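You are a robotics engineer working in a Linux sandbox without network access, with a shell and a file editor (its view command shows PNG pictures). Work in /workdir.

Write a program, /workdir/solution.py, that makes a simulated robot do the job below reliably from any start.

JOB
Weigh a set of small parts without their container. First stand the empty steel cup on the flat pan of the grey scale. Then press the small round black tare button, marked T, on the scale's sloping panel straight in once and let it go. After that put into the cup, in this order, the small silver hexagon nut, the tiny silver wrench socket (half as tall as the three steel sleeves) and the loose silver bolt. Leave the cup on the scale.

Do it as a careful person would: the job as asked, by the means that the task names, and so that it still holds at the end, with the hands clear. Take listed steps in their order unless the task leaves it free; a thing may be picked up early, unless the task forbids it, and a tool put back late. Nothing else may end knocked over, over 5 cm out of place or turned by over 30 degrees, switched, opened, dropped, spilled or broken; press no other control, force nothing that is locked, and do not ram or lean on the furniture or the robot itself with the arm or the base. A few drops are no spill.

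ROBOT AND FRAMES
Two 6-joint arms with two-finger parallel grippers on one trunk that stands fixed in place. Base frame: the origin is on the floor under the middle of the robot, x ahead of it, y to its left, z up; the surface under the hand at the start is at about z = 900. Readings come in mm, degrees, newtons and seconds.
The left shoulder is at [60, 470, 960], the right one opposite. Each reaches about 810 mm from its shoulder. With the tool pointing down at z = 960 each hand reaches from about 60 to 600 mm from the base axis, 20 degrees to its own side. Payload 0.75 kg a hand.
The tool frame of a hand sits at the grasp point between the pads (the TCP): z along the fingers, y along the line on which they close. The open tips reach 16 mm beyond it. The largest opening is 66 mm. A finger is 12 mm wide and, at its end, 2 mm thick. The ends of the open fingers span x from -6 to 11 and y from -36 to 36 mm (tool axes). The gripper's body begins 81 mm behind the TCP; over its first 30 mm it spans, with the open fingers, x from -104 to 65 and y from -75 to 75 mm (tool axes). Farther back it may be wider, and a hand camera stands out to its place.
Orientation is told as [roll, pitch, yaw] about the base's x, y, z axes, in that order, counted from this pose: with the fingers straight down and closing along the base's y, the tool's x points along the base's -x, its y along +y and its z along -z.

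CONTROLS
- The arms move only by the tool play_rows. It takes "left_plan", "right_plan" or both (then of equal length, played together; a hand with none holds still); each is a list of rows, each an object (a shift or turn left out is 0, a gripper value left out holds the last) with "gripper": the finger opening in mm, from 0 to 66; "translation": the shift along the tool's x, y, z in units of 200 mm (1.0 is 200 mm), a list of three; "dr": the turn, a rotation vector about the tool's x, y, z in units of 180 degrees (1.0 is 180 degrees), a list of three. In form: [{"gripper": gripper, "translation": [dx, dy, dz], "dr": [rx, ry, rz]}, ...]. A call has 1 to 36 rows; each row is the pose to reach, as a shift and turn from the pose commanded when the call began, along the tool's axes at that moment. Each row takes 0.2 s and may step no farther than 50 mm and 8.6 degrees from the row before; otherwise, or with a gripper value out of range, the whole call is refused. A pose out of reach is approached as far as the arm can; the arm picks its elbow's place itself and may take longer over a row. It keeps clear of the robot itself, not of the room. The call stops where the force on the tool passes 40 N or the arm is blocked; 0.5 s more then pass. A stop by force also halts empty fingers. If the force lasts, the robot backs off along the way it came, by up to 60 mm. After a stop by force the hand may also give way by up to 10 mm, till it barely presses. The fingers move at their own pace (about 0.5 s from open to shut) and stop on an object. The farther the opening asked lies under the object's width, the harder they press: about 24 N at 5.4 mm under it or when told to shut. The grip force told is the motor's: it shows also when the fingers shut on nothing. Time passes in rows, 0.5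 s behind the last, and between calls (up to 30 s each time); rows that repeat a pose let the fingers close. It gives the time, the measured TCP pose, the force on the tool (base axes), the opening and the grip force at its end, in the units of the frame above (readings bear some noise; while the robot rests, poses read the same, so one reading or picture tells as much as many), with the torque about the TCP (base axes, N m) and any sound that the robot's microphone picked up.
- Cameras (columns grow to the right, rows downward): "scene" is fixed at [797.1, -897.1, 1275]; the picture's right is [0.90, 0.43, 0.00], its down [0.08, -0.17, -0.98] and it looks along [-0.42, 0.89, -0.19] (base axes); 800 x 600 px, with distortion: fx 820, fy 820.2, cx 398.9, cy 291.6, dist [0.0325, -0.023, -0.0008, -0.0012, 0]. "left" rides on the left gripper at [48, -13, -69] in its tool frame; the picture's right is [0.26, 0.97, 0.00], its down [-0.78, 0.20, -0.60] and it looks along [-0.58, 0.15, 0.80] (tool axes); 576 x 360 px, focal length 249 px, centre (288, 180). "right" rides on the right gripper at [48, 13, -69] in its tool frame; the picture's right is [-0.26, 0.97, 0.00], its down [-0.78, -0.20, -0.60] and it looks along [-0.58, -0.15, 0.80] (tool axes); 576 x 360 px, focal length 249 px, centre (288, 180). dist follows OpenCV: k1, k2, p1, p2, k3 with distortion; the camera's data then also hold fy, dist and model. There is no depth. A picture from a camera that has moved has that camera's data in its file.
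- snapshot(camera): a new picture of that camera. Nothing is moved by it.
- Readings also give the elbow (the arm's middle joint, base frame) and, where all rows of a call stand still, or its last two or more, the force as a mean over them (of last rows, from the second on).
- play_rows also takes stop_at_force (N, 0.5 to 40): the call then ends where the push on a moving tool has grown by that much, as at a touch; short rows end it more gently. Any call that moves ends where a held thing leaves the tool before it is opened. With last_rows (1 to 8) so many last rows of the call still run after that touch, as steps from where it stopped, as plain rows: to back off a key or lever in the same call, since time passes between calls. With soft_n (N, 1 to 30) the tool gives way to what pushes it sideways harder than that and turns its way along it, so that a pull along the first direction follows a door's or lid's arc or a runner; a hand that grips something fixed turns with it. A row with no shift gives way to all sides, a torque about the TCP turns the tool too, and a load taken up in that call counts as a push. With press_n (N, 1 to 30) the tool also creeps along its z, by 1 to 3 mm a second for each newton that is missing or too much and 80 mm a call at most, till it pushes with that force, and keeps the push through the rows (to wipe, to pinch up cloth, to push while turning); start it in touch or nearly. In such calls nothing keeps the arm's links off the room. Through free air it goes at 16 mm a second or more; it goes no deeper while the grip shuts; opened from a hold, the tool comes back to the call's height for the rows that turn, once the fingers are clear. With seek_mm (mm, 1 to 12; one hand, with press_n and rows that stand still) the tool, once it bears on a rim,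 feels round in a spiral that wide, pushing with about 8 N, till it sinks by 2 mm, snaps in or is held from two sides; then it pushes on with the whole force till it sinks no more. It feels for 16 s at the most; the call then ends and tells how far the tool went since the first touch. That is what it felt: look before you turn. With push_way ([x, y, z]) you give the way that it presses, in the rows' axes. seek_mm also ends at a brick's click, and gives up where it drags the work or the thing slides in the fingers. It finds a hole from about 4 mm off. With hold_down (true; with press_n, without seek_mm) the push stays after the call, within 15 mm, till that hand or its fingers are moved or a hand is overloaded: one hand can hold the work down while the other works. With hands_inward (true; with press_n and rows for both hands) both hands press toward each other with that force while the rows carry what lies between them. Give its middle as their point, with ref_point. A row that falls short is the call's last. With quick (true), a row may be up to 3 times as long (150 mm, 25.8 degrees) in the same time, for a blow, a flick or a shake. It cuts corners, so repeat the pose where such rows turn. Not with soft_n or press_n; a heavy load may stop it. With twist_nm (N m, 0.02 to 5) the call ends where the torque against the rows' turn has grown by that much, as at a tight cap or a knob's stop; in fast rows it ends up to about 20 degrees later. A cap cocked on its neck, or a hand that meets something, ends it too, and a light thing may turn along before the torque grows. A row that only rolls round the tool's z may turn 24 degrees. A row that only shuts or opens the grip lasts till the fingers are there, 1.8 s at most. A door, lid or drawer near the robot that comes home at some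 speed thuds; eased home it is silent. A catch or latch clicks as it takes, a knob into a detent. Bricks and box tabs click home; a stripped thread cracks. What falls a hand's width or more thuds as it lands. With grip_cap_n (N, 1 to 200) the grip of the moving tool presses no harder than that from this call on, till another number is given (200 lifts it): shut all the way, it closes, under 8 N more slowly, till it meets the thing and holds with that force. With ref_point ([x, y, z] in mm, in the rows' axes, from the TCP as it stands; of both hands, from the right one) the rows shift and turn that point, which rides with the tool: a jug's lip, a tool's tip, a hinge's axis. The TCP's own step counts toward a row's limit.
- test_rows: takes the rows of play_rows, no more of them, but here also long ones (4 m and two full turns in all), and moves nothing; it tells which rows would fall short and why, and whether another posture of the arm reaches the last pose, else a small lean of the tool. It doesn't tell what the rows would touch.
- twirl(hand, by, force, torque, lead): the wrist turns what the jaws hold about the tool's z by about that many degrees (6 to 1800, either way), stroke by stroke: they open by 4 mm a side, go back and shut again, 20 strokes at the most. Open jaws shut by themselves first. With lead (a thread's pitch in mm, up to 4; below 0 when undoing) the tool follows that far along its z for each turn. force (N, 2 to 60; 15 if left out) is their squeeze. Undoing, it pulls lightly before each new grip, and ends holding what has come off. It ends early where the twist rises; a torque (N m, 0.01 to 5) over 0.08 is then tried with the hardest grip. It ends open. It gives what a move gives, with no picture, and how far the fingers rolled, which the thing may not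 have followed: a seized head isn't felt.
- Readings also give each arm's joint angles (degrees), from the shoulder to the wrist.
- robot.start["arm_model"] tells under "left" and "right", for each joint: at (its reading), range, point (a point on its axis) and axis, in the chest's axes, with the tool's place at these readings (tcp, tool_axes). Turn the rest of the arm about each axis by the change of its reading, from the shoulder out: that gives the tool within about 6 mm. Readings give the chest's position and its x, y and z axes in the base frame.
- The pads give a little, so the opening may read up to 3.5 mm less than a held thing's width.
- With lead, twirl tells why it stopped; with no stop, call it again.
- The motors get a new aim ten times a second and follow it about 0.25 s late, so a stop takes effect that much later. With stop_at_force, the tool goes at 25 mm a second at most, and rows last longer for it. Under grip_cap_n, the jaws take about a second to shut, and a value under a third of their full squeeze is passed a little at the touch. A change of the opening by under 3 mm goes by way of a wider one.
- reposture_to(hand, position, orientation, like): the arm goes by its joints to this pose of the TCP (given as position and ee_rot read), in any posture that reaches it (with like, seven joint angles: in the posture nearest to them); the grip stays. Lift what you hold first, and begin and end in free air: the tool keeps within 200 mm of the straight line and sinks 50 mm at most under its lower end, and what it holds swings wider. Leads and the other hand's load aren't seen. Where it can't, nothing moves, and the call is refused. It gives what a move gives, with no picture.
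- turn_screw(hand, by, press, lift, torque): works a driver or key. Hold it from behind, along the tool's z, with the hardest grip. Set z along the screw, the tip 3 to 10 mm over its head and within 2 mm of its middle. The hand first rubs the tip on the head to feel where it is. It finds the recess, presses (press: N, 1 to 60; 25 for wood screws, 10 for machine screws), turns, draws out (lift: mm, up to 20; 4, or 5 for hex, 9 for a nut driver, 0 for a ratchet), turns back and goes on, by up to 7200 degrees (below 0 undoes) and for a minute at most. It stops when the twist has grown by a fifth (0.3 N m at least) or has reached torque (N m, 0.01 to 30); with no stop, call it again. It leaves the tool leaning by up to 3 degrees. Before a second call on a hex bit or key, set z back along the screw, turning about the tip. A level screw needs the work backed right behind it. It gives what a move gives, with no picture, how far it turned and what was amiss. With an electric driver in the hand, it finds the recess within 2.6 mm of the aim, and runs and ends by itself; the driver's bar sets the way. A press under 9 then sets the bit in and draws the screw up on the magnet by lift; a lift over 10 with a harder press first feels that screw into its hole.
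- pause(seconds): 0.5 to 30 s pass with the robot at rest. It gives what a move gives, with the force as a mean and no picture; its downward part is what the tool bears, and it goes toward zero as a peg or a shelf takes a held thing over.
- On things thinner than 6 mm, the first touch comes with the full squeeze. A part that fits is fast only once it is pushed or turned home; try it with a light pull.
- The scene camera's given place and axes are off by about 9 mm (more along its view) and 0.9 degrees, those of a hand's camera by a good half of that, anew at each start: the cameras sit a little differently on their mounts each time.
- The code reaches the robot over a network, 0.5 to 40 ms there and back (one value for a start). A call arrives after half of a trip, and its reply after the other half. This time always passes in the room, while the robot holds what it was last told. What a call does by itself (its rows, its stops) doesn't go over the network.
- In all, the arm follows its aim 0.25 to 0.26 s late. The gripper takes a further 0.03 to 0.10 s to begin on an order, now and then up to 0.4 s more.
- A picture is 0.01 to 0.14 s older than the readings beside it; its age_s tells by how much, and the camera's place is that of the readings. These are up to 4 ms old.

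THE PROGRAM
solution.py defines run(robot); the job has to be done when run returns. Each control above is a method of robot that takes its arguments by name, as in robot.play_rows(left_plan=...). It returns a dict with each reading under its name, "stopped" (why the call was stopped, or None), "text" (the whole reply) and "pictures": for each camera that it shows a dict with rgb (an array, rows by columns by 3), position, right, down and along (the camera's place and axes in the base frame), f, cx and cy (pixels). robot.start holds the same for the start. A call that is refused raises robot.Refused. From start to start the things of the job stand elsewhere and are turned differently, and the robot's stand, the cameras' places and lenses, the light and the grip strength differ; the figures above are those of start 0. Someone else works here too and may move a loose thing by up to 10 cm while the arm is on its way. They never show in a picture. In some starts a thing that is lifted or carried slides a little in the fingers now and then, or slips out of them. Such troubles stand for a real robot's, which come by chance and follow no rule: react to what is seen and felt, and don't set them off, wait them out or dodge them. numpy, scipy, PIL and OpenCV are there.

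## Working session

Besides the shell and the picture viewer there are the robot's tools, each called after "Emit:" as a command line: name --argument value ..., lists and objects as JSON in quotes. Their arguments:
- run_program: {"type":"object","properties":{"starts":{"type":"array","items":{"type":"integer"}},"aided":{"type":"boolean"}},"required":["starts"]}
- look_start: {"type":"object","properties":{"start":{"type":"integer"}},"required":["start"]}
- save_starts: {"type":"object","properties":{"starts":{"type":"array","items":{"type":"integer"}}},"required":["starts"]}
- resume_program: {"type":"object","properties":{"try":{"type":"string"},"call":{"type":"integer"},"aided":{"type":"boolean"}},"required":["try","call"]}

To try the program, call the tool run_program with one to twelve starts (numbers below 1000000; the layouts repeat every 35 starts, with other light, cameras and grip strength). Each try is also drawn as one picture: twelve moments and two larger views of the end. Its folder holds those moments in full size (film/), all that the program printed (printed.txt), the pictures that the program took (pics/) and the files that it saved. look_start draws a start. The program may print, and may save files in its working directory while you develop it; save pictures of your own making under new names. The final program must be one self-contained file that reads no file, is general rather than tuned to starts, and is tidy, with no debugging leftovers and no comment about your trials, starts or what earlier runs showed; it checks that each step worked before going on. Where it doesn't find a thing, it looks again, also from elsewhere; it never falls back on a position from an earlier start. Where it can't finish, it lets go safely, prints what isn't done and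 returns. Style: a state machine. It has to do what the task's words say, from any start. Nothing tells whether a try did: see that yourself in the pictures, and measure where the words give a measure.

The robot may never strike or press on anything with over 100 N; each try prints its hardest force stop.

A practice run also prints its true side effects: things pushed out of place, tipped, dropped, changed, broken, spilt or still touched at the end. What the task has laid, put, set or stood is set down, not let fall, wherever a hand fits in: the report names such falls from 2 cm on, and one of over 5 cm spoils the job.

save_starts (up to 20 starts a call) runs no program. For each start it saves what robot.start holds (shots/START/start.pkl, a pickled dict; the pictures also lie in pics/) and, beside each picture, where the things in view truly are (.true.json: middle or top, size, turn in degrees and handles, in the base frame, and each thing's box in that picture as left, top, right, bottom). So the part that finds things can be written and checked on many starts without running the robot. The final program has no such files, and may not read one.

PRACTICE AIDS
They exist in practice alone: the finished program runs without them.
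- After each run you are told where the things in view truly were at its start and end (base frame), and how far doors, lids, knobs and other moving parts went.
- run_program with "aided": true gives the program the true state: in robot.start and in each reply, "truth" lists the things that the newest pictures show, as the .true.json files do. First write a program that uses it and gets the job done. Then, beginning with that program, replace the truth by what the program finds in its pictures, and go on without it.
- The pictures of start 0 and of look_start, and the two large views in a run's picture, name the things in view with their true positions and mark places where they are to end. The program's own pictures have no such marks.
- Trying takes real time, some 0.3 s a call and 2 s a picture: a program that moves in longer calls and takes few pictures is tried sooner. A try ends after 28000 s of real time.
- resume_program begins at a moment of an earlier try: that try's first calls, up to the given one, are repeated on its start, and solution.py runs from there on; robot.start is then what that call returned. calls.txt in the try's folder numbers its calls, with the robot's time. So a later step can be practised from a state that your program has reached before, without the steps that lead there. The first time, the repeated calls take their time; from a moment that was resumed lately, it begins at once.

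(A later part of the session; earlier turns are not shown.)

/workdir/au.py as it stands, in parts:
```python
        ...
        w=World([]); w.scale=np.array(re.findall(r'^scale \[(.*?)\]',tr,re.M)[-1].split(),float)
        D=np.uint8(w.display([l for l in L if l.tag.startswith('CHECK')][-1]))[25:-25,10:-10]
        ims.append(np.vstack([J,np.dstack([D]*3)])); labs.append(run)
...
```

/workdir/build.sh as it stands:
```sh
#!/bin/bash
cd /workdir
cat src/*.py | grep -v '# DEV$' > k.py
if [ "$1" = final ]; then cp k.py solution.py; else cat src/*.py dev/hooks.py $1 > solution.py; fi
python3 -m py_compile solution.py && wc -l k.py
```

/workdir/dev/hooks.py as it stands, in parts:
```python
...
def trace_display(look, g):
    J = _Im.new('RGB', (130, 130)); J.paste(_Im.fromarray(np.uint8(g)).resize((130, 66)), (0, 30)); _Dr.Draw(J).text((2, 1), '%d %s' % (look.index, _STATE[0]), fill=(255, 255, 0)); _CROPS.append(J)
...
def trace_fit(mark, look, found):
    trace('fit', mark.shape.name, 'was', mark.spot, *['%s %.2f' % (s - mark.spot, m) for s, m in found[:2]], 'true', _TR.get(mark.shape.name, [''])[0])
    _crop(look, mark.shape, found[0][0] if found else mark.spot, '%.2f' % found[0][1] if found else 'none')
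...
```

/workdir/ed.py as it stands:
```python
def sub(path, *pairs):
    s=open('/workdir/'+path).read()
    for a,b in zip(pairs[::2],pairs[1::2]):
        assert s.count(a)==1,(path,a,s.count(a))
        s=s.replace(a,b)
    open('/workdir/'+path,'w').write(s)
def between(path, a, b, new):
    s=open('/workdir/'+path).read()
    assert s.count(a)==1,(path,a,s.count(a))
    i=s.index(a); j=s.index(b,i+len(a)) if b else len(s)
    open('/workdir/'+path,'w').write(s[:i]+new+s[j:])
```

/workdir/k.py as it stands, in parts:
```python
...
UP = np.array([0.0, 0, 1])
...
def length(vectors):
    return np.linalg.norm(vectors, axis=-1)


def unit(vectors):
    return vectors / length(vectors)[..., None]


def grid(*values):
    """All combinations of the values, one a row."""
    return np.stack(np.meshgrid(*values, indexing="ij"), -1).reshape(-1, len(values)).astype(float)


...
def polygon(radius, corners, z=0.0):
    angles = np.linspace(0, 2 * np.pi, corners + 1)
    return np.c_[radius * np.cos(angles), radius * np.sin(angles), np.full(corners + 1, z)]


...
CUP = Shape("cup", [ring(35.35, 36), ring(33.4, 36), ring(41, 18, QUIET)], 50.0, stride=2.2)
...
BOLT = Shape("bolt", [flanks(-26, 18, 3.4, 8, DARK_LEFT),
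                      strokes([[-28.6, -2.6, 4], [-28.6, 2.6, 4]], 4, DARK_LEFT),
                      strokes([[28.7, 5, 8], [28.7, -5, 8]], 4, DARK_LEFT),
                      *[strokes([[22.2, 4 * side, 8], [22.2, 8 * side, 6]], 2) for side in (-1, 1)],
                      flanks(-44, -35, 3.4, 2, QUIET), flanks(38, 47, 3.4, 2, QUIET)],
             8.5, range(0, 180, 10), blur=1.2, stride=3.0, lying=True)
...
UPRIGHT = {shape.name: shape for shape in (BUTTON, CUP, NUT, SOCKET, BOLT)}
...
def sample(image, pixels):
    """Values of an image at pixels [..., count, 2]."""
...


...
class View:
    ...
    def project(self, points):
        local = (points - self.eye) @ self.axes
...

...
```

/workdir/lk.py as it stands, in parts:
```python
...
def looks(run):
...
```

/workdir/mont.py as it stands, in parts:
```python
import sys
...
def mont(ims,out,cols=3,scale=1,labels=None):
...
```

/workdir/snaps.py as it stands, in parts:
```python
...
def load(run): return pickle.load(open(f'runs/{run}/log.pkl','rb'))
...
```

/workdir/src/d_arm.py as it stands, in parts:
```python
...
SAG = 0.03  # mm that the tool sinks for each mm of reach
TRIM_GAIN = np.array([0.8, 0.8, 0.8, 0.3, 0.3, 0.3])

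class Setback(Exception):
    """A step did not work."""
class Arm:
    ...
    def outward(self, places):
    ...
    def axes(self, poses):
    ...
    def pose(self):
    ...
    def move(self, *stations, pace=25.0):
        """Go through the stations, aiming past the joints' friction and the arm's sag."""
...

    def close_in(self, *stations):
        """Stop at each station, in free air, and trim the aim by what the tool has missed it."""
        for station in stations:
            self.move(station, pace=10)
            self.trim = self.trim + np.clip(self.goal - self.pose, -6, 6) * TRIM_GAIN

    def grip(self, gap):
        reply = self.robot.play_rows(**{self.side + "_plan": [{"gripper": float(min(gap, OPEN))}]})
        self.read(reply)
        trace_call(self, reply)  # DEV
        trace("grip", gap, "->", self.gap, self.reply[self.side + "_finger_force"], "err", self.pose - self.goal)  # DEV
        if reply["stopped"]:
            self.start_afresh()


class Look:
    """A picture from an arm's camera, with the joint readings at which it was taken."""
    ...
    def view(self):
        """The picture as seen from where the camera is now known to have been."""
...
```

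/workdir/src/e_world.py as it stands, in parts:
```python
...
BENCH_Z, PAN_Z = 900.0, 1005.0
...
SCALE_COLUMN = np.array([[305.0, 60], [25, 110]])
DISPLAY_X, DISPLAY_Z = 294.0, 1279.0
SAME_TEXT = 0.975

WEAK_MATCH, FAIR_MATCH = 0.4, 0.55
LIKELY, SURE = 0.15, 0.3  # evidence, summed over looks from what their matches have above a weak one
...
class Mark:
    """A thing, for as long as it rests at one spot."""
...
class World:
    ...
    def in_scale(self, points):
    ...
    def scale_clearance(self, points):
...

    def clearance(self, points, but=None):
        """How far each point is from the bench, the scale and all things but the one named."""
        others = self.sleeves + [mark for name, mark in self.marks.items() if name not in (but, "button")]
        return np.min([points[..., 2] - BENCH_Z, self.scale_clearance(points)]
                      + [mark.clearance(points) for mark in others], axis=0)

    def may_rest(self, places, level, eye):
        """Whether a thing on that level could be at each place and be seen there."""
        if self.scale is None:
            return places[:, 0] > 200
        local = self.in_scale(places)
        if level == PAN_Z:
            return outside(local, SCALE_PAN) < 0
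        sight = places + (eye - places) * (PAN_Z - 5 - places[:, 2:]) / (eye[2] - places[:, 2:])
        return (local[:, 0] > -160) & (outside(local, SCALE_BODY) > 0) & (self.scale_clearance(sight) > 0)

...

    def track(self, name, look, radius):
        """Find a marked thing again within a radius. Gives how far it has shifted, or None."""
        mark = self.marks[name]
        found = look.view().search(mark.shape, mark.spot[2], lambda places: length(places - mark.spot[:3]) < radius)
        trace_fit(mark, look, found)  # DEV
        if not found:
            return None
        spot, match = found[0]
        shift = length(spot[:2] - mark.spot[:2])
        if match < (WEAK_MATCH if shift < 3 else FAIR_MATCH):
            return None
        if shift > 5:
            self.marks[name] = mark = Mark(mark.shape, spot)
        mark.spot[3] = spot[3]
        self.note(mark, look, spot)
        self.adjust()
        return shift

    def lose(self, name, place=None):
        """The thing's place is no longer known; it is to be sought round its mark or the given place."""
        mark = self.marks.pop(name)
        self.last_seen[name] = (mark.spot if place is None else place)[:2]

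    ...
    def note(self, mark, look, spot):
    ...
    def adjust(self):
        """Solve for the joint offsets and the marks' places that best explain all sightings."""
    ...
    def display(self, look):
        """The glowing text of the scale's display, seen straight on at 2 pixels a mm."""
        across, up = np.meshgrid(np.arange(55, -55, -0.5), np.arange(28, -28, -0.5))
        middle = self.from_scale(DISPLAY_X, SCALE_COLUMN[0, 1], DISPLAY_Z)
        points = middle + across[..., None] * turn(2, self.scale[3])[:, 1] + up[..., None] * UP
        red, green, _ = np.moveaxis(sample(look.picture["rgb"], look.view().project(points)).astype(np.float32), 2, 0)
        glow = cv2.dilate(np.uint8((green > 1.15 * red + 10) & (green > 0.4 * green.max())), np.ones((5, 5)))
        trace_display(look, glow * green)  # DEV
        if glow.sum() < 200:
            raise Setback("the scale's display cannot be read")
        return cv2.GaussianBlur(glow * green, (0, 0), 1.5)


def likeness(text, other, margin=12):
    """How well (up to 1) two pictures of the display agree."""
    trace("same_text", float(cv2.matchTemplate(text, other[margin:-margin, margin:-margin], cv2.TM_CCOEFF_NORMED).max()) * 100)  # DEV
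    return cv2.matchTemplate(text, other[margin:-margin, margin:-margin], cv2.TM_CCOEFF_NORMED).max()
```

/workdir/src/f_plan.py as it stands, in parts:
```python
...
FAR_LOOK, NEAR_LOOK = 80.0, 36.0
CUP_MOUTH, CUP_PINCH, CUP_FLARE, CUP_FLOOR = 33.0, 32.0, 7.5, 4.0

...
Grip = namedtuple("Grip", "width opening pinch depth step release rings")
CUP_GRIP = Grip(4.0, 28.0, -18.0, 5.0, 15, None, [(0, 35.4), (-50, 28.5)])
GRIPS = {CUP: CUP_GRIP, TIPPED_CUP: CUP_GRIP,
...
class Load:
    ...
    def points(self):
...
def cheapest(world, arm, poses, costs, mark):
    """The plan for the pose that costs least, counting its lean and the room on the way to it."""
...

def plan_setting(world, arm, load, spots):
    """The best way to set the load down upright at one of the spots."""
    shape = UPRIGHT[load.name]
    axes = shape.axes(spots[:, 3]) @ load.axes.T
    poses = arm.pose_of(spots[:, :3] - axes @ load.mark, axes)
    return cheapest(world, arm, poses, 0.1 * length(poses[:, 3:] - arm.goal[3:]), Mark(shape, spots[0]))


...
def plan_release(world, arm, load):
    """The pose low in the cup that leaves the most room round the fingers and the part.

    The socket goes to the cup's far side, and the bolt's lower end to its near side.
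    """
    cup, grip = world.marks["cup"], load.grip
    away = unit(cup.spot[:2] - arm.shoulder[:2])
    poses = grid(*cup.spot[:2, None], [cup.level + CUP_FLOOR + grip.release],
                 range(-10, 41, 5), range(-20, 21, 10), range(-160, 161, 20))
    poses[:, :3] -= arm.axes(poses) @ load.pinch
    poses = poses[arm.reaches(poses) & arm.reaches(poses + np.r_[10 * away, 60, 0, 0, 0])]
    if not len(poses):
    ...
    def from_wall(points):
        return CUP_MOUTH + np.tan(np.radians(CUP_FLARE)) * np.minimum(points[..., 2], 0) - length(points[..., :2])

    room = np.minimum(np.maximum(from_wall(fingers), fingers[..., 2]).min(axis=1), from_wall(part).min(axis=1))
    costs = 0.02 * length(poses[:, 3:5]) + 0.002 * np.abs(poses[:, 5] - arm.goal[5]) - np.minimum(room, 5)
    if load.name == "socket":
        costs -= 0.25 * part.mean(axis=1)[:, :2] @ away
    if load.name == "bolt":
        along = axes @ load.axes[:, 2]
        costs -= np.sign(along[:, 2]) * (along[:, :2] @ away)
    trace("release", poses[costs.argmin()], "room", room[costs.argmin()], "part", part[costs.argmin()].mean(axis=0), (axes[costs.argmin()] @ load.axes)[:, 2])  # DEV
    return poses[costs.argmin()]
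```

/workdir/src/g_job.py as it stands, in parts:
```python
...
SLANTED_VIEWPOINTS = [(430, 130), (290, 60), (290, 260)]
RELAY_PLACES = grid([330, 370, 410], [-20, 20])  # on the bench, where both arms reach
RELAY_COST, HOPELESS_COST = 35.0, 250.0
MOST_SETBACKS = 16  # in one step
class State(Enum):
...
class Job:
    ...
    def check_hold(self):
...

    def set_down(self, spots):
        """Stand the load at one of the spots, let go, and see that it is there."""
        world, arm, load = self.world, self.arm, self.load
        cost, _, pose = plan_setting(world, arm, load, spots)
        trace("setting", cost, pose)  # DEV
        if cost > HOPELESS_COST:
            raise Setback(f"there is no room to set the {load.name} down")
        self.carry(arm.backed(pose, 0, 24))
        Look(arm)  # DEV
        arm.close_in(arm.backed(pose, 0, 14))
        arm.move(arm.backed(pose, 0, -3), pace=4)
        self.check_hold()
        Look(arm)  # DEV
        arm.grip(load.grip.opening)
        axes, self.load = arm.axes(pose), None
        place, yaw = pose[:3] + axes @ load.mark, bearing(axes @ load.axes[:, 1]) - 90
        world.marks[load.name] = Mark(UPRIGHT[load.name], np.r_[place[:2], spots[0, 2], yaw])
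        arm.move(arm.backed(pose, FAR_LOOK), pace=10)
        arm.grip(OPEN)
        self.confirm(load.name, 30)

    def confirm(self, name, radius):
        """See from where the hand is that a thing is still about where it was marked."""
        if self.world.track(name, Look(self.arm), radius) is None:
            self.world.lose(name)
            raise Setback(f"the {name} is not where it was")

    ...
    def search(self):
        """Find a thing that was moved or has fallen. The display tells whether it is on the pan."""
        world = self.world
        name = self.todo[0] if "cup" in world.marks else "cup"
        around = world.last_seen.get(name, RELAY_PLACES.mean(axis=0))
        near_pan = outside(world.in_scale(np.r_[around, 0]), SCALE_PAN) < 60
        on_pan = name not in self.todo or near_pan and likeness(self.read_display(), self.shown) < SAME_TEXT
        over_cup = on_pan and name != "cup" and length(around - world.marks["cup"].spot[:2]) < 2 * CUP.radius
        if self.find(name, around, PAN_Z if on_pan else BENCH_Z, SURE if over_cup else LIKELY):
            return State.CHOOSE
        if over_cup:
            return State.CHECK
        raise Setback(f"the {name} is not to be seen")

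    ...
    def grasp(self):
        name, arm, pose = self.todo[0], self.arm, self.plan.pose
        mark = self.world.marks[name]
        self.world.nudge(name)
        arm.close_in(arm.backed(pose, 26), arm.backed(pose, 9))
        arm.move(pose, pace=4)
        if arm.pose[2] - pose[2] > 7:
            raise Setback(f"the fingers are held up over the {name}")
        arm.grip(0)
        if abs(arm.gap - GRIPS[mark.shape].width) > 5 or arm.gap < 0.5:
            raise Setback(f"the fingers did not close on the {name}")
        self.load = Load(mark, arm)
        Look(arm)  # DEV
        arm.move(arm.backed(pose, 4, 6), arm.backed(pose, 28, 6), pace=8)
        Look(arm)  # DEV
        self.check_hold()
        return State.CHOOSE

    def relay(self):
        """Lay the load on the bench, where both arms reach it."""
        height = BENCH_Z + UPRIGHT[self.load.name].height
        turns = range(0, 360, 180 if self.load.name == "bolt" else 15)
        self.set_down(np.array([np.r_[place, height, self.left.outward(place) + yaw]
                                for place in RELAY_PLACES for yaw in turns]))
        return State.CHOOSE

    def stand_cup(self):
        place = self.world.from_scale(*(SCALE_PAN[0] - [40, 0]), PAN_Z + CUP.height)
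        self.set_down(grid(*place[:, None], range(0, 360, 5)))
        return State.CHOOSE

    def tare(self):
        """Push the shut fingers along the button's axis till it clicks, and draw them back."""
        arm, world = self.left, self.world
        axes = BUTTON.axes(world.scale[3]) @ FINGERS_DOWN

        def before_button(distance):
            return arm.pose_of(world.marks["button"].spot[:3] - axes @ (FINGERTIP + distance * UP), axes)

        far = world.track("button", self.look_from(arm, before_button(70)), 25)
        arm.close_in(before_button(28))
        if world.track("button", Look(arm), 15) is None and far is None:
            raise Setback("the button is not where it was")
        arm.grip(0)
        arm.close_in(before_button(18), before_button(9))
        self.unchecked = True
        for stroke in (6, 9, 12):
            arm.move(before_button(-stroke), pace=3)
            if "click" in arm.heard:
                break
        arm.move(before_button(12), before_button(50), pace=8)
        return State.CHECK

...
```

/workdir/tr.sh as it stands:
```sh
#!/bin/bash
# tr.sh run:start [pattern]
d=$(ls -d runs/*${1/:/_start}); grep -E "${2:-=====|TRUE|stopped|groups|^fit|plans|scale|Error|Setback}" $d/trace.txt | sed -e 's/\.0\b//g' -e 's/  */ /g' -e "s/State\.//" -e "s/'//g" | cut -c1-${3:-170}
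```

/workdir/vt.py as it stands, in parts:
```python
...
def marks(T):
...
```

View /tmp/a.png

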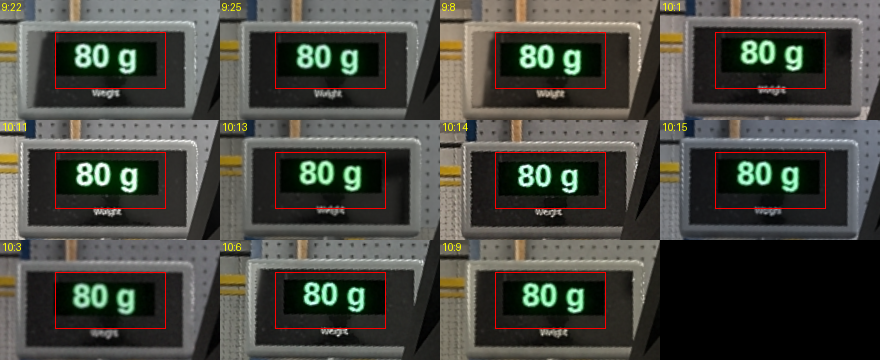

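```bash
cd /workdir && python3 - <<'E'
from ed import *
W='src/e_world.py'; P='src/f_plan.py'; G='src/g_job.py'; A='src/d_arm.py'
sub(W,'DISPLAY_X, DISPLAY_Z = 294.0, 1279.0','BENCH_EDGE_X, DISPLAY_X, DISPLAY_Z = -96.0, 294.0, 1282.0',
'np.arange(28, -28, -0.5)','np.arange(22, -22, -0.5)',
'(local[:, 0] > -160)','(local[:, 0] > BENCH_EDGE_X - 20)',
'WEAK_MATCH, FAIR_MATCH = 0.4, 0.55','FAINT_MATCH, WEAK_MATCH, FAIR_MATCH = 0.22, 0.4, 0.55')
between(W,'        red, green, _ = np.moveaxis','\n\ndef likeness','''        green = sample(look.picture["rgb"], look.view().project(points))[..., 1].astype(np.float32)
        glow = np.maximum(green - 0.4 * green.max(), 0)
        trace_display(look, glow)  # DEV
        if not 0.02 < np.mean(glow > 0) < 0.45:
            raise Setback("the scale's display cannot be read")
        return cv2.GaussianBlur(glow, (0, 0), 1.5)
''')
between(W,'    def clearance(self, points, but=None):','    def may_rest','''    def spacing(self, points, but):
        """How far each point is from the scale and from all things but the one named."""
        others = self.sleeves + [mark for name, mark in self.marks.items() if name not in (but, "button")]
        return np.min([self.scale_clearance(points)] + [mark.clearance(points) for mark in others], axis=0)

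    def clearance(self, points, but):
        return np.minimum(self.spacing(points, but), points[..., 2] - BENCH_Z)

''')
between(W,'    def track(self, name, look, radius):','    def lose(','''    def track(self, name, look, radius):
        """Whether a marked thing shows within a radius of its mark. A fair match also corrects the mark."""
        mark = self.marks[name]
        found = look.view().search(mark.shape, mark.spot[2], lambda places: length(places - mark.spot[:3]) < radius)
        trace_fit(mark, look, found)  # DEV
        if not found or found[0][1] < FAIR_MATCH:
            return any(match > FAINT_MATCH and length(spot[:2] - mark.spot[:2]) < 3 for spot, match in found)
        spot = found[0][0]
        if length(spot[:2] - mark.spot[:2]) > 5:
            self.marks[name] = mark = Mark(mark.shape, spot)
        mark.spot[3] = spot[3]
        self.note(mark, look, spot)
        self.adjust()
        return True

''')
sub(A,'TRIM_GAIN = np.array([0.8, 0.8, 0.8, 0.3, 0.3, 0.3])','TRIM_GAIN = np.array([0.65, 0.65, 0.65, 0.3, 0.3, 0.3])')
between(A,'    def close_in(self, *stations):','    def grip(','''    def correct(self):
        self.trim = self.trim + np.clip(self.goal - self.pose, -6, 6) * TRIM_GAIN

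    def close_in(self, *stations):
        """Stop at each station, in free air, and trim the aim by what the tool has missed it."""
        for station in stations:
            self.move(station, pace=8)
            self.correct()

    def arrive(self, pose):
        """Creep to the pose, and once more if the tool stays off it. Gives how far it ends above it."""
        self.move(pose, pace=4)
        if length(self.pose[:3] - pose[:3]) > 4:
            self.correct()
            self.move(pose)
        return self.pose[2] - pose[2]

''')
sub(P,'CUP_MOUTH, CUP_PINCH, CUP_FLARE, CUP_FLOOR = 33.0, 32.0, 7.5, 4.0','CUP_MOUTH, CUP_PINCH, CUP_FLARE, CUP_FLOOR = 33.0, 32.6, 7.5, 4.0',
'Grip(4.0, 28.0, -18.0, 5.0, 15,','Grip(4.0, 28.0, -12.0, 11.0, 15,',
'''def plan_setting(world, arm, load, spots):
    """The best way to set the load down upright at one of the spots."""''','''def plan_setting(world, arm, load, spots, costs):
    """The best way to set the load down upright at one of the spots."""''',
'cheapest(world, arm, poses, 0.1 * length','cheapest(world, arm, poses, costs + 0.1 * length',
'''    The socket goes to the cup's far side, and the bolt's lower end to its near side.''','''    The socket goes to the cup's far side, and the bolt crosswise before it.''',
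'''        along = axes @ load.axes[:, 2]
        costs -= np.sign(along[:, 2]) * (along[:, :2] @ away)''','''        costs += 5 * np.maximum(np.abs(unit((axes @ load.axes[:, 2])[:, :2]) @ away), 0.5)''')
sub(G,'''RELAY_PLACES = grid([330, 370, 410], [-20, 20])  # on the bench, where both arms reach
''','''SHARED_PLACES = grid(range(300, 481, 20), range(-60, 81, 20), [BENCH_Z])  # where both arms reach
''',
'RELAY_PLACES.mean(axis=0))','SHARED_PLACES.mean(axis=0)[:2])',
'def set_down(self, spots):','def set_down(self, spots, costs=0.0):',
'plan_setting(world, arm, load, spots)','plan_setting(world, arm, load, spots, costs)',
'if self.world.track(name, Look(self.arm), radius) is None:','if not self.world.track(name, Look(self.arm), radius):',
'''        far = world.track(''','''        seen = world.track(''',
'''if world.track("button", Look(arm), 15) is None and far is None:''','''if not (world.track("button", Look(arm), 15) or seen):''',
'''        arm.move(pose, pace=4)
        if arm.pose[2] - pose[2] > 7:''','''        if arm.arrive(pose) > 7:''',
'''        arm.move(pose, pace=4)
        self.check_hold()
        if arm.pose[2] - pose[2] > 12:
            raise Setback(f"the {load.name} does not go into the cup")
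''','''        if arm.arrive(pose) > 12:
            raise Setback(f"the {load.name} does not go into the cup")
        self.check_hold()
''')
between(G,'    def relay(self):','    def stand_cup','''    def relay(self):
        """Lay the load on a free piece of the bench, where both arms reach it."""
        shape, world = UPRIGHT[self.load.name], self.world
        room = np.minimum(world.spacing(SHARED_PLACES, shape.name), world.in_scale(SHARED_PLACES)[:, 0] - BENCH_EDGE_X)
        costs = 0.25 * np.maximum(shape.radius + 35 - room, 0)**2 + 0.1 * length(SHARED_PLACES - self.left.shoulder)
        turns = range(0, 360, 180 if shape is BOLT else 15)
        spots = [np.r_[place + shape.height * UP, self.left.outward(place) + yaw]
                 for place in SHARED_PLACES for yaw in turns]
        self.set_down(np.array(spots), np.repeat(costs, len(turns)))
        return State.CHOOSE

''')
E
./build.sh
```

```text
1230 k.py
```

Emit:
run_program --starts '[13,16,17,18,19,20,21,23]' --aided true

```text
start 13: the program ran to its end; ended at 369 s after 190 calls; force stops 0; side effects: none; picture: runs/012_start13/film.png
truly, at the start (base frame, mm): steel cup middle [527.0, 23.0, 925.0], turned -121.0 degrees; parts scale pan top [560.0, 250.0, 1005.0], turned -90.0 degrees; parts scale tare button middle [396.0, 190.0, 964.0], slid to -0.0 (shut 0.0, open 2.0); nut middle [426.0, 5.0, 904.0], turned -76.0 degrees; socket middle [324.0, -33.0, 914.0], turned -116.0 degrees; bolt middle [444.0, -53.0, 909.0], turned -102.0 degrees; parts scale middle [540.0, 250.0, 1110.0], turned -90.0 degrees; vee block middle [610.0, -425.0, 922.0], turned -2.0 degrees; steel sleeve middle [600.0, -330.0, 927.0], turned -90.0 degrees; vee block middle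 [625.0, -580.0, 944.0], turned -86.0 degrees; steel sleeve middle [605.0, -270.0, 927.0], turned -70.0 degrees; hand brush middle [389.0, 550.0, 939.0], turned 0.0 degrees
truly, at the end (base frame, mm): steel cup middle [520.0, 251.0, 1030.0], turned -60.0 degrees; parts scale pan top [560.0, 250.0, 1005.0], turned -90.0 degrees; parts scale tare button middle [396.0, 190.0, 964.0], slid to -0.0 (shut 0.0, open 2.0); hand brush middle [389.0, 550.0, 939.0], turned 0.0 degrees; parts scale middle [540.0, 250.0, 1110.0], turned -90.0 degrees; vee block middle [610.0, -425.0, 922.0], turned -2.0 degrees; wire wheel deburrer plug middle [650.0, 587.0, 985.0], turned 0.0 degrees; steel sleeve middle [600.0, -330.0, 927.0], turned -90.0 degrees; steel sleeve middle [605.0, -270.0, 927.0], turned -70.0 degrees
truly, parts that move: parts scale tare button slides from 0 (shut) to 2 (open) mm: -0 at the start, -0 to 2 on the way, -0 at the end; left bench drawer slides from 0 (shut) to 360 (open) mm: 0 at the start, 0 to 0 on the way, 0 at the end; ink pad lid turns from 0 (shut) to 175 (open) degrees: -0 at the start, -0 to -0 on the way, -0 at the end; deburrer power button slides from 0 (shut) to 4 (open) mm: -0 at the start, -0 to -0 on the way, -0 at the end

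start 16: the program ran to its end; ended at 315 s after 162 calls; force stops 0; side effects: none; picture: runs/012_start16/film.png
truly, at the start (base frame, mm): steel cup middle [568.0, 184.0, 925.0], turned -179.0 degrees; parts scale pan top [510.0, 400.0, 1005.0], turned -90.0 degrees; parts scale tare button middle [346.0, 340.0, 964.0], slid to -0.0 (shut 0.0, open 2.0); nut middle [298.0, 171.0, 904.0], turned -136.0 degrees; socket middle [325.0, -16.0, 914.0], turned 120.0 degrees; bolt middle [491.0, 15.0, 909.0], turned -102.0 degrees; parts scale middle [490.0, 400.0, 1110.0], turned -90.0 degrees; vee block middle [575.0, -430.0, 944.0], turned -86.0 degrees; vee block middle [560.0, -275.0, 922.0], turned -2.0 degrees; setup block middle [565.0, -675.0, 934.0], turned 2.0 degrees; steel sleeve middle [550.0, -180.0, 927.0], turned -90.0 degrees
truly, at the end (base frame, mm): steel cup middle [471.0, 398.0, 1030.0], turned -154.0 degrees; parts scale pan top [510.0, 400.0, 1005.0], turned -90.0 degrees; parts scale tare button middle [346.0, 340.0, 964.0], slid to -0.0 (shut 0.0, open 2.0); bolt middle [468.0, 399.0, 1028.0], turned -120.0 degrees; parts scale middle [490.0, 400.0, 1110.0], turned -90.0 degrees; hand brush middle [339.0, 700.0, 939.0], turned 0.0 degrees; vee block middle [575.0, -430.0, 944.0], turned -86.0 degrees; setup block middle [565.0, -675.0, 934.0], turned 2.0 degrees; vee block middle [560.0, -275.0, 922.0], turned -2.0 degrees; wire wheel deburrer plug middle [600.0, 737.0, 985.0], turned 0.0 degrees; steel sleeve middle [550.0, -180.0, 927.0], turned -90.0 degrees
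truly, parts that move: parts scale tare button slides from 0 (shut) to 2 (open) mm: -0 at the start, -0 to 2 on the way, -0 at the end; ink pad lid turns from 0 (shut) to 175 (open) degrees: -0 at the start, -0 to -0 on the way, -0 at the end; wire wheel turns from 0 (shut) to 360 (open) degrees: 0 at the start, 0 to 0 on the way, 0 at the end

start 17: the program ran to its end; ended at 351 s after 184 calls; force stops 0; side effects: none; picture: runs/012_start17/film.png
truly, at the start (base frame, mm): steel cup middle [353.0, 47.0, 925.0], turned -103.0 degrees; parts scale pan top [510.0, 300.0, 1005.0], turned -90.0 degrees; parts scale tare button middle [346.0, 240.0, 964.0], slid to -0.0 (shut 0.0, open 2.0); nut middle [277.0, 55.0, 904.0], turned -45.0 degrees; socket middle [427.0, 5.0, 914.0], turned 27.0 degrees; bolt middle [491.0, -80.0, 909.0], turned 104.0 degrees; parts scale middle [490.0, 300.0, 1110.0], turned -90.0 degrees; vee block middle [575.0, -530.0, 944.0], turned -86.0 degrees; vee block middle [560.0, -375.0, 922.0], turned -2.0 degrees; steel sleeve middle [555.0, -220.0, 927.0], turned -70.0 degrees; right bench drawer middle [444.0, -519.0, 754.0], slid to 0.0 (shut 0.0, open 360.0)
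truly, at the end (base frame, mm): steel cup middle [473.0, 292.0, 1030.0], turned -81.0 degrees; parts scale pan top [510.0, 300.0, 1005.0], turned -90.0 degrees; parts scale tare button middle [346.0, 240.0, 964.0], slid to -0.0 (shut 0.0, open 2.0); bolt middle [470.0, 294.0, 1030.0], turned 78.0 degrees; hand brush middle [339.0, 600.0, 939.0], turned 0.0 degrees; parts scale middle [490.0, 300.0, 1110.0], turned -90.0 degrees; vee block middle [575.0, -530.0, 944.0], turned -86.0 degrees; vee block middle [560.0, -375.0, 922.0], turned -2.0 degrees; wire wheel deburrer plug middle [600.0, 637.0, 985.0], turned 0.0 degrees; steel sleeve middle [555.0, -220.0, 927.0], turned -70.0 degrees; wire wheel deburrer cord middle [682.0, 555.0, 908.0]
truly, parts that move: parts scale tare button slides from 0 (shut) to 2 (open) mm: -0 at the start, -0 to 2 on the way, -0 at the end; right bench drawer slides from 0 (shut) to 360 (open) mm: 0 at the start, 0 to 0 on the way, 0 at the end; ink pad lid turns from 0 (shut) to 175 (open) degrees: -0 at the start, -0 to -0 on the way, -0 at the end; left bench drawer slides from 0 (shut) to 360 (open) mm: 0 at the start, 0 to 0 on the way, 0 at the end
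relay: stopped in row 14 (right hand): the held thing left the tool; the commanded pose is now the measured one

start 18: the program ran to its end; ended at 306 s after 163 calls; force stops 0; side effects: none; picture: runs/012_start18/film.png
truly, at the start (base frame, mm): steel cup middle [565.0, 149.0, 925.0], turned -163.0 degrees; parts scale pan top [510.0, 400.0, 1005.0], turned -90.0 degrees; parts scale tare button middle [346.0, 340.0, 964.0], slid to -0.0 (shut 0.0, open 2.0); nut middle [381.0, 130.0, 904.0], turned -56.0 degrees; socket middle [394.0, 39.0, 914.0], turned -177.0 degrees; bolt middle [456.0, 8.0, 909.0], turned 91.0 degrees; parts scale middle [490.0, 400.0, 1110.0], turned -90.0 degrees; vee block middle [575.0, -430.0, 944.0], turned -86.0 degrees; setup block middle [565.0, -675.0, 934.0], turned 2.0 degrees; vee block middle [560.0, -275.0, 922.0], turned -2.0 degrees; right bench drawer middle [444.0, -419.0, 754.0], slid to 0.0 (shut 0.0, open 360.0); left bench drawer middle [444.0, 371.0, 754.0], slid to 0.0 (shut 0.0, open 360.0); steel sleeve middle [550.0, -180.0, 927.0], turned -90.0 degrees
truly, at the end (base frame, mm): steel cup middle [477.0, 398.0, 1030.0], turned -135.0 degrees; parts scale tare button middle [346.0, 340.0, 964.0], slid to -0.0 (shut 0.0, open 2.0); socket middle [495.0, 395.0, 1023.0], turned 164.0 degrees; bolt middle [477.0, 398.0, 1030.0], turned 45.0 degrees; parts scale middle [490.0, 400.0, 1110.0], turned -90.0 degrees; vee block middle [575.0, -430.0, 944.0], turned -86.0 degrees; setup block middle [565.0, -675.0, 934.0], turned 2.0 degrees; vee block middle [560.0, -275.0, 922.0], turned -2.0 degrees; wire wheel deburrer plug middle [600.0, 737.0, 985.0], turned 0.0 degrees; right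 bench drawer middle [444.0, -419.0, 754.0], slid to 0.0 (shut 0.0, open 360.0); left bench drawer middle [444.0, 371.0, 754.0], slid to 0.0 (shut 0.0, open 360.0); steel sleeve middle [550.0, -180.0, 927.0], turned -90.0 degrees
truly, parts that move: parts scale tare button slides from 0 (shut) to 2 (open) mm: -0 at the start, -0 to 2 on the way, -0 at the end; right bench drawer slides from 0 (shut) to 360 (open) mm: 0 at the start, 0 to 0 on the way, 0 at the end; left bench drawer slides from 0 (shut) to 360 (open) mm: 0 at the start, 0 to 0 on the way, 0 at the end; ink pad lid turns from 0 (shut) to 175 (open) degrees: -0 at the start, -0 to -0 on the way, -0 at the end; wire wheel turns from 0 (shut) to 360 (open) degrees: 0 at the start, 0 to 0 on the way, 0 at the end

start 19: the program ran to its end; ended at 318 s after 165 calls; force stops 0; side effects: none; picture: runs/012_start19/film.png
truly, at the start (base frame, mm): steel cup middle [465.0, 90.0, 925.0], turned 140.0 degrees; parts scale pan top [560.0, 350.0, 1005.0], turned -90.0 degrees; parts scale tare button middle [396.0, 290.0, 964.0], slid to -0.0 (shut 0.0, open 2.0); nut middle [331.0, -8.0, 904.0], turned 81.0 degrees; socket middle [452.0, 5.0, 914.0], turned 153.0 degrees; bolt middle [446.0, -77.0, 909.0], turned -31.0 degrees; parts scale middle [540.0, 350.0, 1110.0], turned -90.0 degrees; vee block middle [625.0, -480.0, 944.0], turned -86.0 degrees; vee block middle [610.0, -325.0, 922.0], turned -2.0 degrees; steel sleeve middle [600.0, -230.0, 927.0], turned -90.0 degrees; right bench drawer middle [494.0, -469.0, 754.0], slid to 0.0 (shut 0.0, open 360.0)
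truly, at the end (base frame, mm): steel cup middle [521.0, 349.0, 1030.0], turned 174.0 degrees; parts scale pan top [560.0, 350.0, 1005.0], turned -90.0 degrees; parts scale tare button middle [396.0, 290.0, 964.0], slid to -0.0 (shut 0.0, open 2.0); hand brush middle [389.0, 650.0, 939.0], turned 0.0 degrees; parts scale middle [540.0, 350.0, 1110.0], turned -90.0 degrees; vee block middle [625.0, -480.0, 944.0], turned -86.0 degrees; vee block middle [610.0, -325.0, 922.0], turned -2.0 degrees; wire wheel deburrer plug middle [650.0, 687.0, 985.0], turned 0.0 degrees; right bench drawer middle [494.0, -469.0, 754.0], slid to 0.0 (shut 0.0, open 360.0); steel sleeve middle [600.0, -230.0, 927.0], turned -90.0 degrees; setup block middle [615.0, -725.0, 934.0], turned 2.0 degrees
truly, parts that move: parts scale tare button slides from 0 (shut) to 2 (open) mm: -0 at the start, -0 to 2 on the way, -0 at the end; right bench drawer slides from 0 (shut) to 360 (open) mm: 0 at the start, 0 to 0 on the way, 0 at the end; left bench drawer slides from 0 (shut) to 360 (open) mm: 0 at the start, 0 to 0 on the way, 0 at the end; ink pad lid turns from 0 (shut) to 175 (open) degrees: -0 at the start, -0 to -0 on the way, -0 at the end; deburrer power button slides from 0 (shut) to 4 (open) mm: -0 at the start, -0 to -0 on the way, -0 at the end

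start 20: the program ran to its end; ended at 345 s after 176 calls; force stops 0; side effects: none; picture: runs/012_start20/film.png
truly, at the start (base frame, mm): steel cup middle [581.0, 162.0, 925.0], turned -95.0 degrees; parts scale pan top [510.0, 400.0, 1005.0], turned -90.0 degrees; parts scale tare button middle [346.0, 340.0, 964.0], slid to -0.0 (shut 0.0, open 2.0); nut middle [390.0, 96.0, 904.0], turned -81.0 degrees; socket middle [294.0, 35.0, 914.0], turned 25.0 degrees; bolt middle [507.0, 15.0, 909.0], turned 157.0 degrees; parts scale middle [490.0, 400.0, 1110.0], turned -90.0 degrees; vee block middle [575.0, -430.0, 944.0], turned -86.0 degrees; setup block middle [565.0, -675.0, 934.0], turned 2.0 degrees; vee block middle [560.0, -275.0, 922.0], turned -2.0 degrees; left bench drawer middle [444.0, 371.0, 754.0], slid to 0.0 (shut 0.0, open 360.0); steel sleeve middle [550.0, -180.0, 927.0], turned -90.0 degrees
truly, at the end (base frame, mm): steel cup middle [480.0, 401.0, 1030.0], turned -58.0 degrees; parts scale pan top [510.0, 400.0, 1005.0], turned -90.0 degrees; parts scale tare button middle [346.0, 340.0, 964.0], slid to -0.0 (shut 0.0, open 2.0); parts scale middle [490.0, 400.0, 1110.0], turned -90.0 degrees; hand brush middle [339.0, 700.0, 939.0], turned 0.0 degrees; vee block middle [575.0, -430.0, 944.0], turned -86.0 degrees; setup block middle [565.0, -675.0, 934.0], turned 2.0 degrees; vee block middle [560.0, -275.0, 922.0], turned -2.0 degrees; wire wheel deburrer plug middle [600.0, 737.0, 985.0], turned 0.0 degrees; steel sleeve middle [550.0, -180.0, 927.0], turned -90.0 degrees
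truly, parts that move: parts scale tare button slides from 0 (shut) to 2 (open) mm: -0 at the start, -0 to 2 on the way, -0 at the end; left bench drawer slides from 0 (shut) to 360 (open) mm: 0 at the start, 0 to 0 on the way, 0 at the end; ink pad lid turns from 0 (shut) to 175 (open) degrees: -0 at the start, -0 to -0 on the way, -0 at the end; deburrer power button slides from 0 (shut) to 4 (open) mm: -0 at the start, -0 to -0 on the way, -0 at the end; wire wheel turns from 0 (shut) to 360 (open) degrees: 0 at the start, 0 to 0 on the way, 0 at the end
approach: the cup is not where it was

start 21: the program ran to its end; ended at 319 s after 166 calls; force stops 0; side effects: none; picture: runs/012_start21/film.png
truly, at the start (base frame, mm): steel cup middle [492.0, 61.0, 925.0], turned -177.0 degrees; parts scale pan top [560.0, 350.0, 1005.0], turned -90.0 degrees; parts scale tare button middle [396.0, 290.0, 964.0], slid to -0.0 (shut 0.0, open 2.0); nut middle [460.0, 130.0, 904.0], turned -12.0 degrees; socket middle [358.0, -58.0, 914.0], turned -144.0 degrees; bolt middle [496.0, -75.0, 909.0], turned 99.0 degrees; parts scale middle [540.0, 350.0, 1110.0], turned -90.0 degrees; vee block middle [625.0, -480.0, 944.0], turned -86.0 degrees; vee block middle [610.0, -325.0, 922.0], turned -2.0 degrees; steel sleeve middle [600.0, -230.0, 927.0], turned -90.0 degrees; right bench drawer middle [494.0, -469.0, 754.0], slid to 0.0 (shut 0.0, open 360.0)
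truly, at the end (base frame, mm): steel cup middle [520.0, 352.0, 1030.0], turned -149.0 degrees; bolt middle [521.0, 358.0, 1035.0], turned 89.0 degrees; hand brush middle [389.0, 650.0, 939.0], turned 0.0 degrees; parts scale middle [540.0, 350.0, 1110.0], turned -90.0 degrees; vee block middle [625.0, -480.0, 944.0], turned -86.0 degrees; vee block middle [610.0, -325.0, 922.0], turned -2.0 degrees; safety goggles middle [500.0, 500.0, 756.0], turned -90.0 degrees; right bench drawer middle [494.0, -469.0, 754.0], slid to 0.0 (shut 0.0, open 360.0); wire wheel deburrer plug middle [650.0, 687.0, 985.0], turned 0.0 degrees; steel sleeve middle [600.0, -230.0, 927.0], turned -90.0 degrees; setup block middle [615.0, -725.0, 934.0], turned 2.0 degrees
truly, parts that move: parts scale tare button slides from 0 (shut) to 2 (open) mm: -0 at the start, -0 to 2 on the way, -0 at the end; right bench drawer slides from 0 (shut) to 360 (open) mm: 0 at the start, 0 to 0 on the way, 0 at the end; left bench drawer slides from 0 (shut) to 360 (open) mm: 0 at the start, 0 to 0 on the way, 0 at the end; deburrer power button slides from 0 (shut) to 4 (open) mm: -0 at the start, -0 to -0 on the way, -0 at the end; ink pad lid turns from 0 (shut) to 175 (open) degrees: -0 at the start, -0 to -0 on the way, -0 at the end; wire wheel turns from 0 (shut) to 360 (open) degrees: 0 at the start, 0 to 0 on the way, 0 at the end

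start 23: the program ran to its end; ended at 364 s after 183 calls; force stops 0; side effects: none; picture: runs/012_start23/film.png
truly, at the start (base frame, mm): steel cup middle [412.0, 73.0, 925.0], turned -34.0 degrees; parts scale pan top [510.0, 400.0, 1005.0], turned -90.0 degrees; parts scale tare button middle [346.0, 340.0, 964.0], slid to -0.0 (shut 0.0, open 2.0); nut middle [279.0, 235.0, 904.0], turned -17.0 degrees; socket middle [284.0, 130.0, 914.0], turned 113.0 degrees; bolt middle [392.0, -39.0, 909.0], turned -82.0 degrees; parts scale middle [490.0, 400.0, 1110.0], turned -90.0 degrees; vee block middle [575.0, -430.0, 944.0], turned -86.0 degrees; setup block middle [565.0, -675.0, 934.0], turned 2.0 degrees; vee block middle [560.0, -275.0, 922.0], turned -2.0 degrees; left bench drawer middle [444.0, 371.0, 754.0], slid to 0.0 (shut 0.0, open 360.0); steel sleeve middle [550.0, -180.0, 927.0], turned -90.0 degrees
truly, at the end (base frame, mm): steel cup middle [476.0, 395.0, 1030.0], turned 10.0 degrees; parts scale pan top [510.0, 400.0, 1005.0], turned -90.0 degrees; parts scale tare button middle [346.0, 340.0, 964.0], slid to -0.0 (shut 0.0, open 2.0); parts scale middle [490.0, 400.0, 1110.0], turned -90.0 degrees; hand brush middle [339.0, 700.0, 939.0], turned 0.0 degrees; vee block middle [575.0, -430.0, 944.0], turned -86.0 degrees; vee block middle [560.0, -275.0, 922.0], turned -2.0 degrees; setup block middle [565.0, -675.0, 934.0], turned 2.0 degrees; wire wheel deburrer plug middle [600.0, 737.0, 985.0], turned 0.0 degrees; steel sleeve middle [550.0, -180.0, 927.0], turned -90.0 degrees
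truly, parts that move: parts scale tare button slides from 0 (shut) to 2 (open) mm: -0 at the start, -0 to 2 on the way, -0 at the end; left bench drawer slides from 0 (shut) to 360 (open) mm: 0 at the start, 0 to 0 on the way, 0 at the end; ink pad lid turns from 0 (shut) to 175 (open) degrees: -0 at the start, -0 to -0 on the way, -0 at the end; deburrer power button slides from 0 (shut) to 4 (open) mm: -0 at the start, -0 to -0 on the way, -0 at the end; wire wheel turns from 0 (shut) to 360 (open) degrees: 0 at the start, 0 to 0 on the way, 0 at the end
approach: the nut is not where it was
```

```bash
cd /workdir && sed -i 's/\[25:-25,10:-10\]/[10:-10,10:-10]/' au.py && python3 au.py 12
```

```text
12:13 | ev c 1.14/0.07 n 1.32/0.05 s 0.76/0.21 b 0.99/0.09 | fit cu 0.67 bu 0.63 nu 0.88 so 0.74 bo 0.72 | fall n 26>13 s 32>31 b 34>27 | end n r18 z13 t0 s r19 z29 t25 b r1 z27 t27 cupshift 4 | room 2.7 4.5 1.8 | disp 89.8/99.4 | clicks 1 dz 2.3 | setbacks 0
12:16 | ev c 0.68/0.02 n 1.35/0.07 s 0.81/0.28 b 1.05/0.27 | fit cu 0.66 bu 0.67 nu 0.92 so 0.78 bo 0.63 | fall n 27>13 s 32>28 b 36>28 | end n r10 z13 t0 s r13 z24 t41 b r3 z28 t22 cupshift 3 | room 3.3 4.3 4.3 | disp 89.5/99.7 | clicks 1 dz 3.1 | setbacks 0
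12:17 | ev c 1.11/0.02 n 1.32/0.09 s 1.53/0.20 b 0.84/0.18 | fit cu 0.66 bu 0.72 nu 0.89 so 0.95 bo 0.73 | fall n 26>13 s 32>28 b 37>30 | end n r4 z13 t0 s r14 z27 t32 b r3 z30 t66 cupshift 11 | room 2.3 4.7 2.8 | disp 89.0/99.4 | clicks 1 dz 1.8 | setbacks 1
12:18 | ev c 0.53/0.10 n 1.37/0.15 s 1.26/0.22 b 0.86/0.30 | fit cu 0.59 bu 0.54 nu 0.84 so 0.78 bo 0.25 | fall n 25>13 s 30>23 b 44>30 | end n r6 z13 t0 s r18 z23 t0 b r0 z30 t21 cupshift 5 | room 2.8 3.6 4.2 | disp 88.7/99.2 | clicks 1 dz 3.3 | setbacks 0
12:19 | ev c 1.11/0.11 n 1.23/0.08 s 1.31/0.18 b 1.10/0.12 | fit cu 0.62 bu 0.69 nu 0.85 so 0.91 bo 0.71 | fall n 28>13 s 32>23 b 39>28 | end n r4 z13 t0 s r18 z23 t0 b r1 z28 t22 cupshift 2 | room 3.2 3.9 4.6 | disp 89.9/99.8 | clicks 1 dz 0.7 | setbacks 0
12:20 | ev c 0.45/0.11 n 1.29/0.09 s 1.04/0.25 b 1.06/0.31 | fit cu 0.64 bu 0.65 nu 0.87 so 0.41 bo 0.83 | fall n 27>13 s 33>29 b 39>32 | end n r9 z13 t0 s r10 z24 t6 b r6 z32 t33 cupshift 7 | room 3.0 4.3 4.3 | disp 91.6/99.5 | clicks 1 dz 3.6 | setbacks 1
12:21 | ev c 1.13/0.24 n 1.28/0.03 s 0.95/0.14 b 0.85/0.15 | fit cu 0.66 bu 0.70 nu 0.85 so 0.97 bo 0.82 | fall n 28>13 s 34>28 b 40>35 | end n r17 z13 t0 s r11 z17 t89 b r6 z35 t45 cupshift 2 | room 3.0 4.3 5.6 | disp 89.8/99.8 | clicks 1 dz 2.7 | setbacks 0
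12:23 | ev c 0.96/0.18 n 0.97/0.03 s 0.79/0.21 b 1.04/0.24 | fit cu 0.70 bu 0.68 nu 0.79 so 0.72 bo 0.62 | fall n 24>13 s 26>23 b 38>28 | end n r2 z13 t0 s r18 z23 t0 b r2 z28 t36 cupshift 4 | room 3.2 3.9 3.4 | disp 91.5/99.6 | clicks 1 dz 3.3 | setbacks 1
```

View /tmp/a.png

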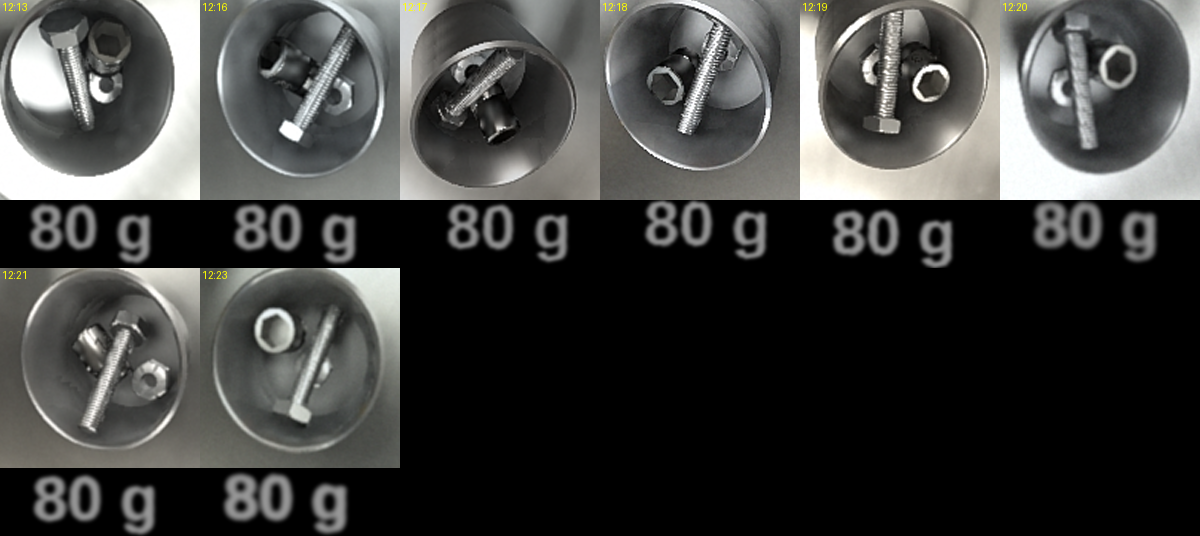

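```bash
cd /workdir && ./tr.sh 12:18 'fit bolt' 150; awk '/===== State.FILL/,/===== State.CHECK/' runs/012_start17/trace.txt | grep 'TRUE\|^fit\|release' | sed -e 's/\.0\b//g' -e 's/  */ /g' | cut -c1-170
cat > t18.py <<'E'
from lk import *
import json
L=looks('12:18')[:13]
xs=np.arange(240,760,5); ys=np.arange(-330,400,5); P=grid(xs,ys,[0])
ims=[]
for sh in (CUP,BOLT):
    P[:,2]=900+sh.height; n=np.zeros(len(P))
    for l in L:
        v=l.view(); s=unit(v.eye-P)
        shown=sample(v.free,v.project(P[:,None]+polygon(sh.radius,12))).mean(axis=1)
        n+=(shown>0.75)&(s[:,2]>0.55)
    J=cv2.applyColorMap(np.uint8(np.minimum(n,5)*50).reshape(len(xs),len(ys)),cv2.COLORMAP_VIRIDIS)[...,::-1]; J=cv2.resize(J,None,fx=3,fy=3,interpolation=0)
    px=lambda p:(int((p[1]+330)*.6),int((p[0]-240)*.6))
    for s in range(35):
        T={t['name']:t for f in glob.glob(f'shots/{s}/**/*.true.json',recursive=True) for t in (lambda d:d if isinstance(d,list) else d['things'])(json.load(open(f)))}
        for nme in (('steel cup',) if sh is CUP else ('nut','socket','bolt')):
            if nme in T: cv2.circle(J,px(T[nme]['centre']),2,(255,0,0),-1)
    for y in (470,-470): cv2.circle(J,px((60,y)),int(690*.6),(255,255,255),1)
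    ims.append(J[::-1,::-1].copy())
L=looks('12:18'); k=[l for l in L if l.tag=='APPROACH bolt']
ims+=[cv2.resize(l.picture['rgb'],ims[0].shape[1::-1]) for l in k]
mont(ims,'/tmp/a.png',2,1.0,['cup','parts','',''])
E
python3 t18.py
```

```text
fit bolt was [452.9 10.6 908.5 274.8] [-0.8 0.2 0. -3.2] 0.25 [ 9.4 13.2 0. -184.1] 0.21 true [456, 8, 909]
fit bolt was [452.9 10.6 908.5 274.8] [1.3 0.8 0. 0.8] 0.49 [ 0.2 11.6 0. -181.2] 0.26 true [456, 8, 909]
release [ 467.2 305. 1036.9 0. 0. 80. ] room 2.38 part [ -1.5 -1.2 -28. ] [0. 0. 1.]
 look 29 TRUE nut [450, 307, 1120] y-1 t20 INHAND [ 4.1 -3.7 12.1]
fit cup was [ 467.2 303.7 1055. 0. ] [0.6 1.9 0. 0. ] 0.80 [0.6 2. 0. 0. ] 0.80 true [471, 303, 1030]
 look 30 TRUE nut [468, 301, 1026] y-2 t0 INHAND [ 3.9 -3.7 11.7]
 look 31 TRUE cup [470, 304, 1030] y-65 t0 nut [468, 301, 1013] y-2 t0 
fit cup was [ 467.5 305.2 1055. 0. ] [0.1 1.1 0. 0. ] 0.89 [0.1 1.1 0. 0. ] 0.88 true [470, 304, 1030]
release [ 476.8 302.6 1046.1 20. 0. 0. ] room 4.77 part [ 10.7 -3.4 -22. ] [-0.1 0.1 1. ]
 look 37 TRUE socket [449, 314, 1118] y54 t9 INHAND [-0.7 -0.4 16.2]
fit cup was [ 467.6 306.2 1055. 0. ] [-1.4 -0.9 0. 0. ] 0.66 [ 0.8 -0.9 0. 0. ] 0.61 true [470, 304, 1030]
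 look 38 TRUE nut [468, 301, 1013] y-2 t1 socket [481, 299, 1032] y55 t8 INHAND [-0.8 -0.9 15.5]
 look 39 TRUE cup [471, 304, 1030] y-65 t0 nut [468, 301, 1013] y-2 t0 socket [486, 298, 1028] y57 t24 
fit cup was [ 466.9 305.7 1055. 0. ] [-0.3 -0.3 0. 0. ] 0.74 [-0.3 -0.2 0. 0. ] 0.73 true [471, 304, 1030]
release [ 467.3 298.9 1045.4 -5. 10. -60. ] room 2.82 part [ 0.5 -3.2 -20. ] [ 0.1 -0.8 -0.5]
 look 50 TRUE bolt [451, 321, 1121] y98 t43 INHAND [ 3.5 4.6 13.2]
fit cup was [ 466.6 305.1 1055. 0. ] [ 0.2 -1.9 0. 0. ] 0.66 [-0.5 -0. 0. 0. ] 0.63 true [471, 304, 1030]
 look 51 TRUE bolt [471, 305, 1037] y92 t66 INHAND [ 3.5 5.1 10.2]
 look 52 TRUE cup [473, 292, 1030] y-81 t0 nut [470, 295, 1013] y-29 t0 socket [484, 283, 1027] y16 t32 bolt [470, 294, 1030] y78 t66 
fit cup was [ 466.5 304.6 1055. 0. ] [ 3.2 -13.5 0. 0. ] 0.73 [ 3.2 -13.5 0. 0. ] 0.73 true [473, 292, 1030]
```

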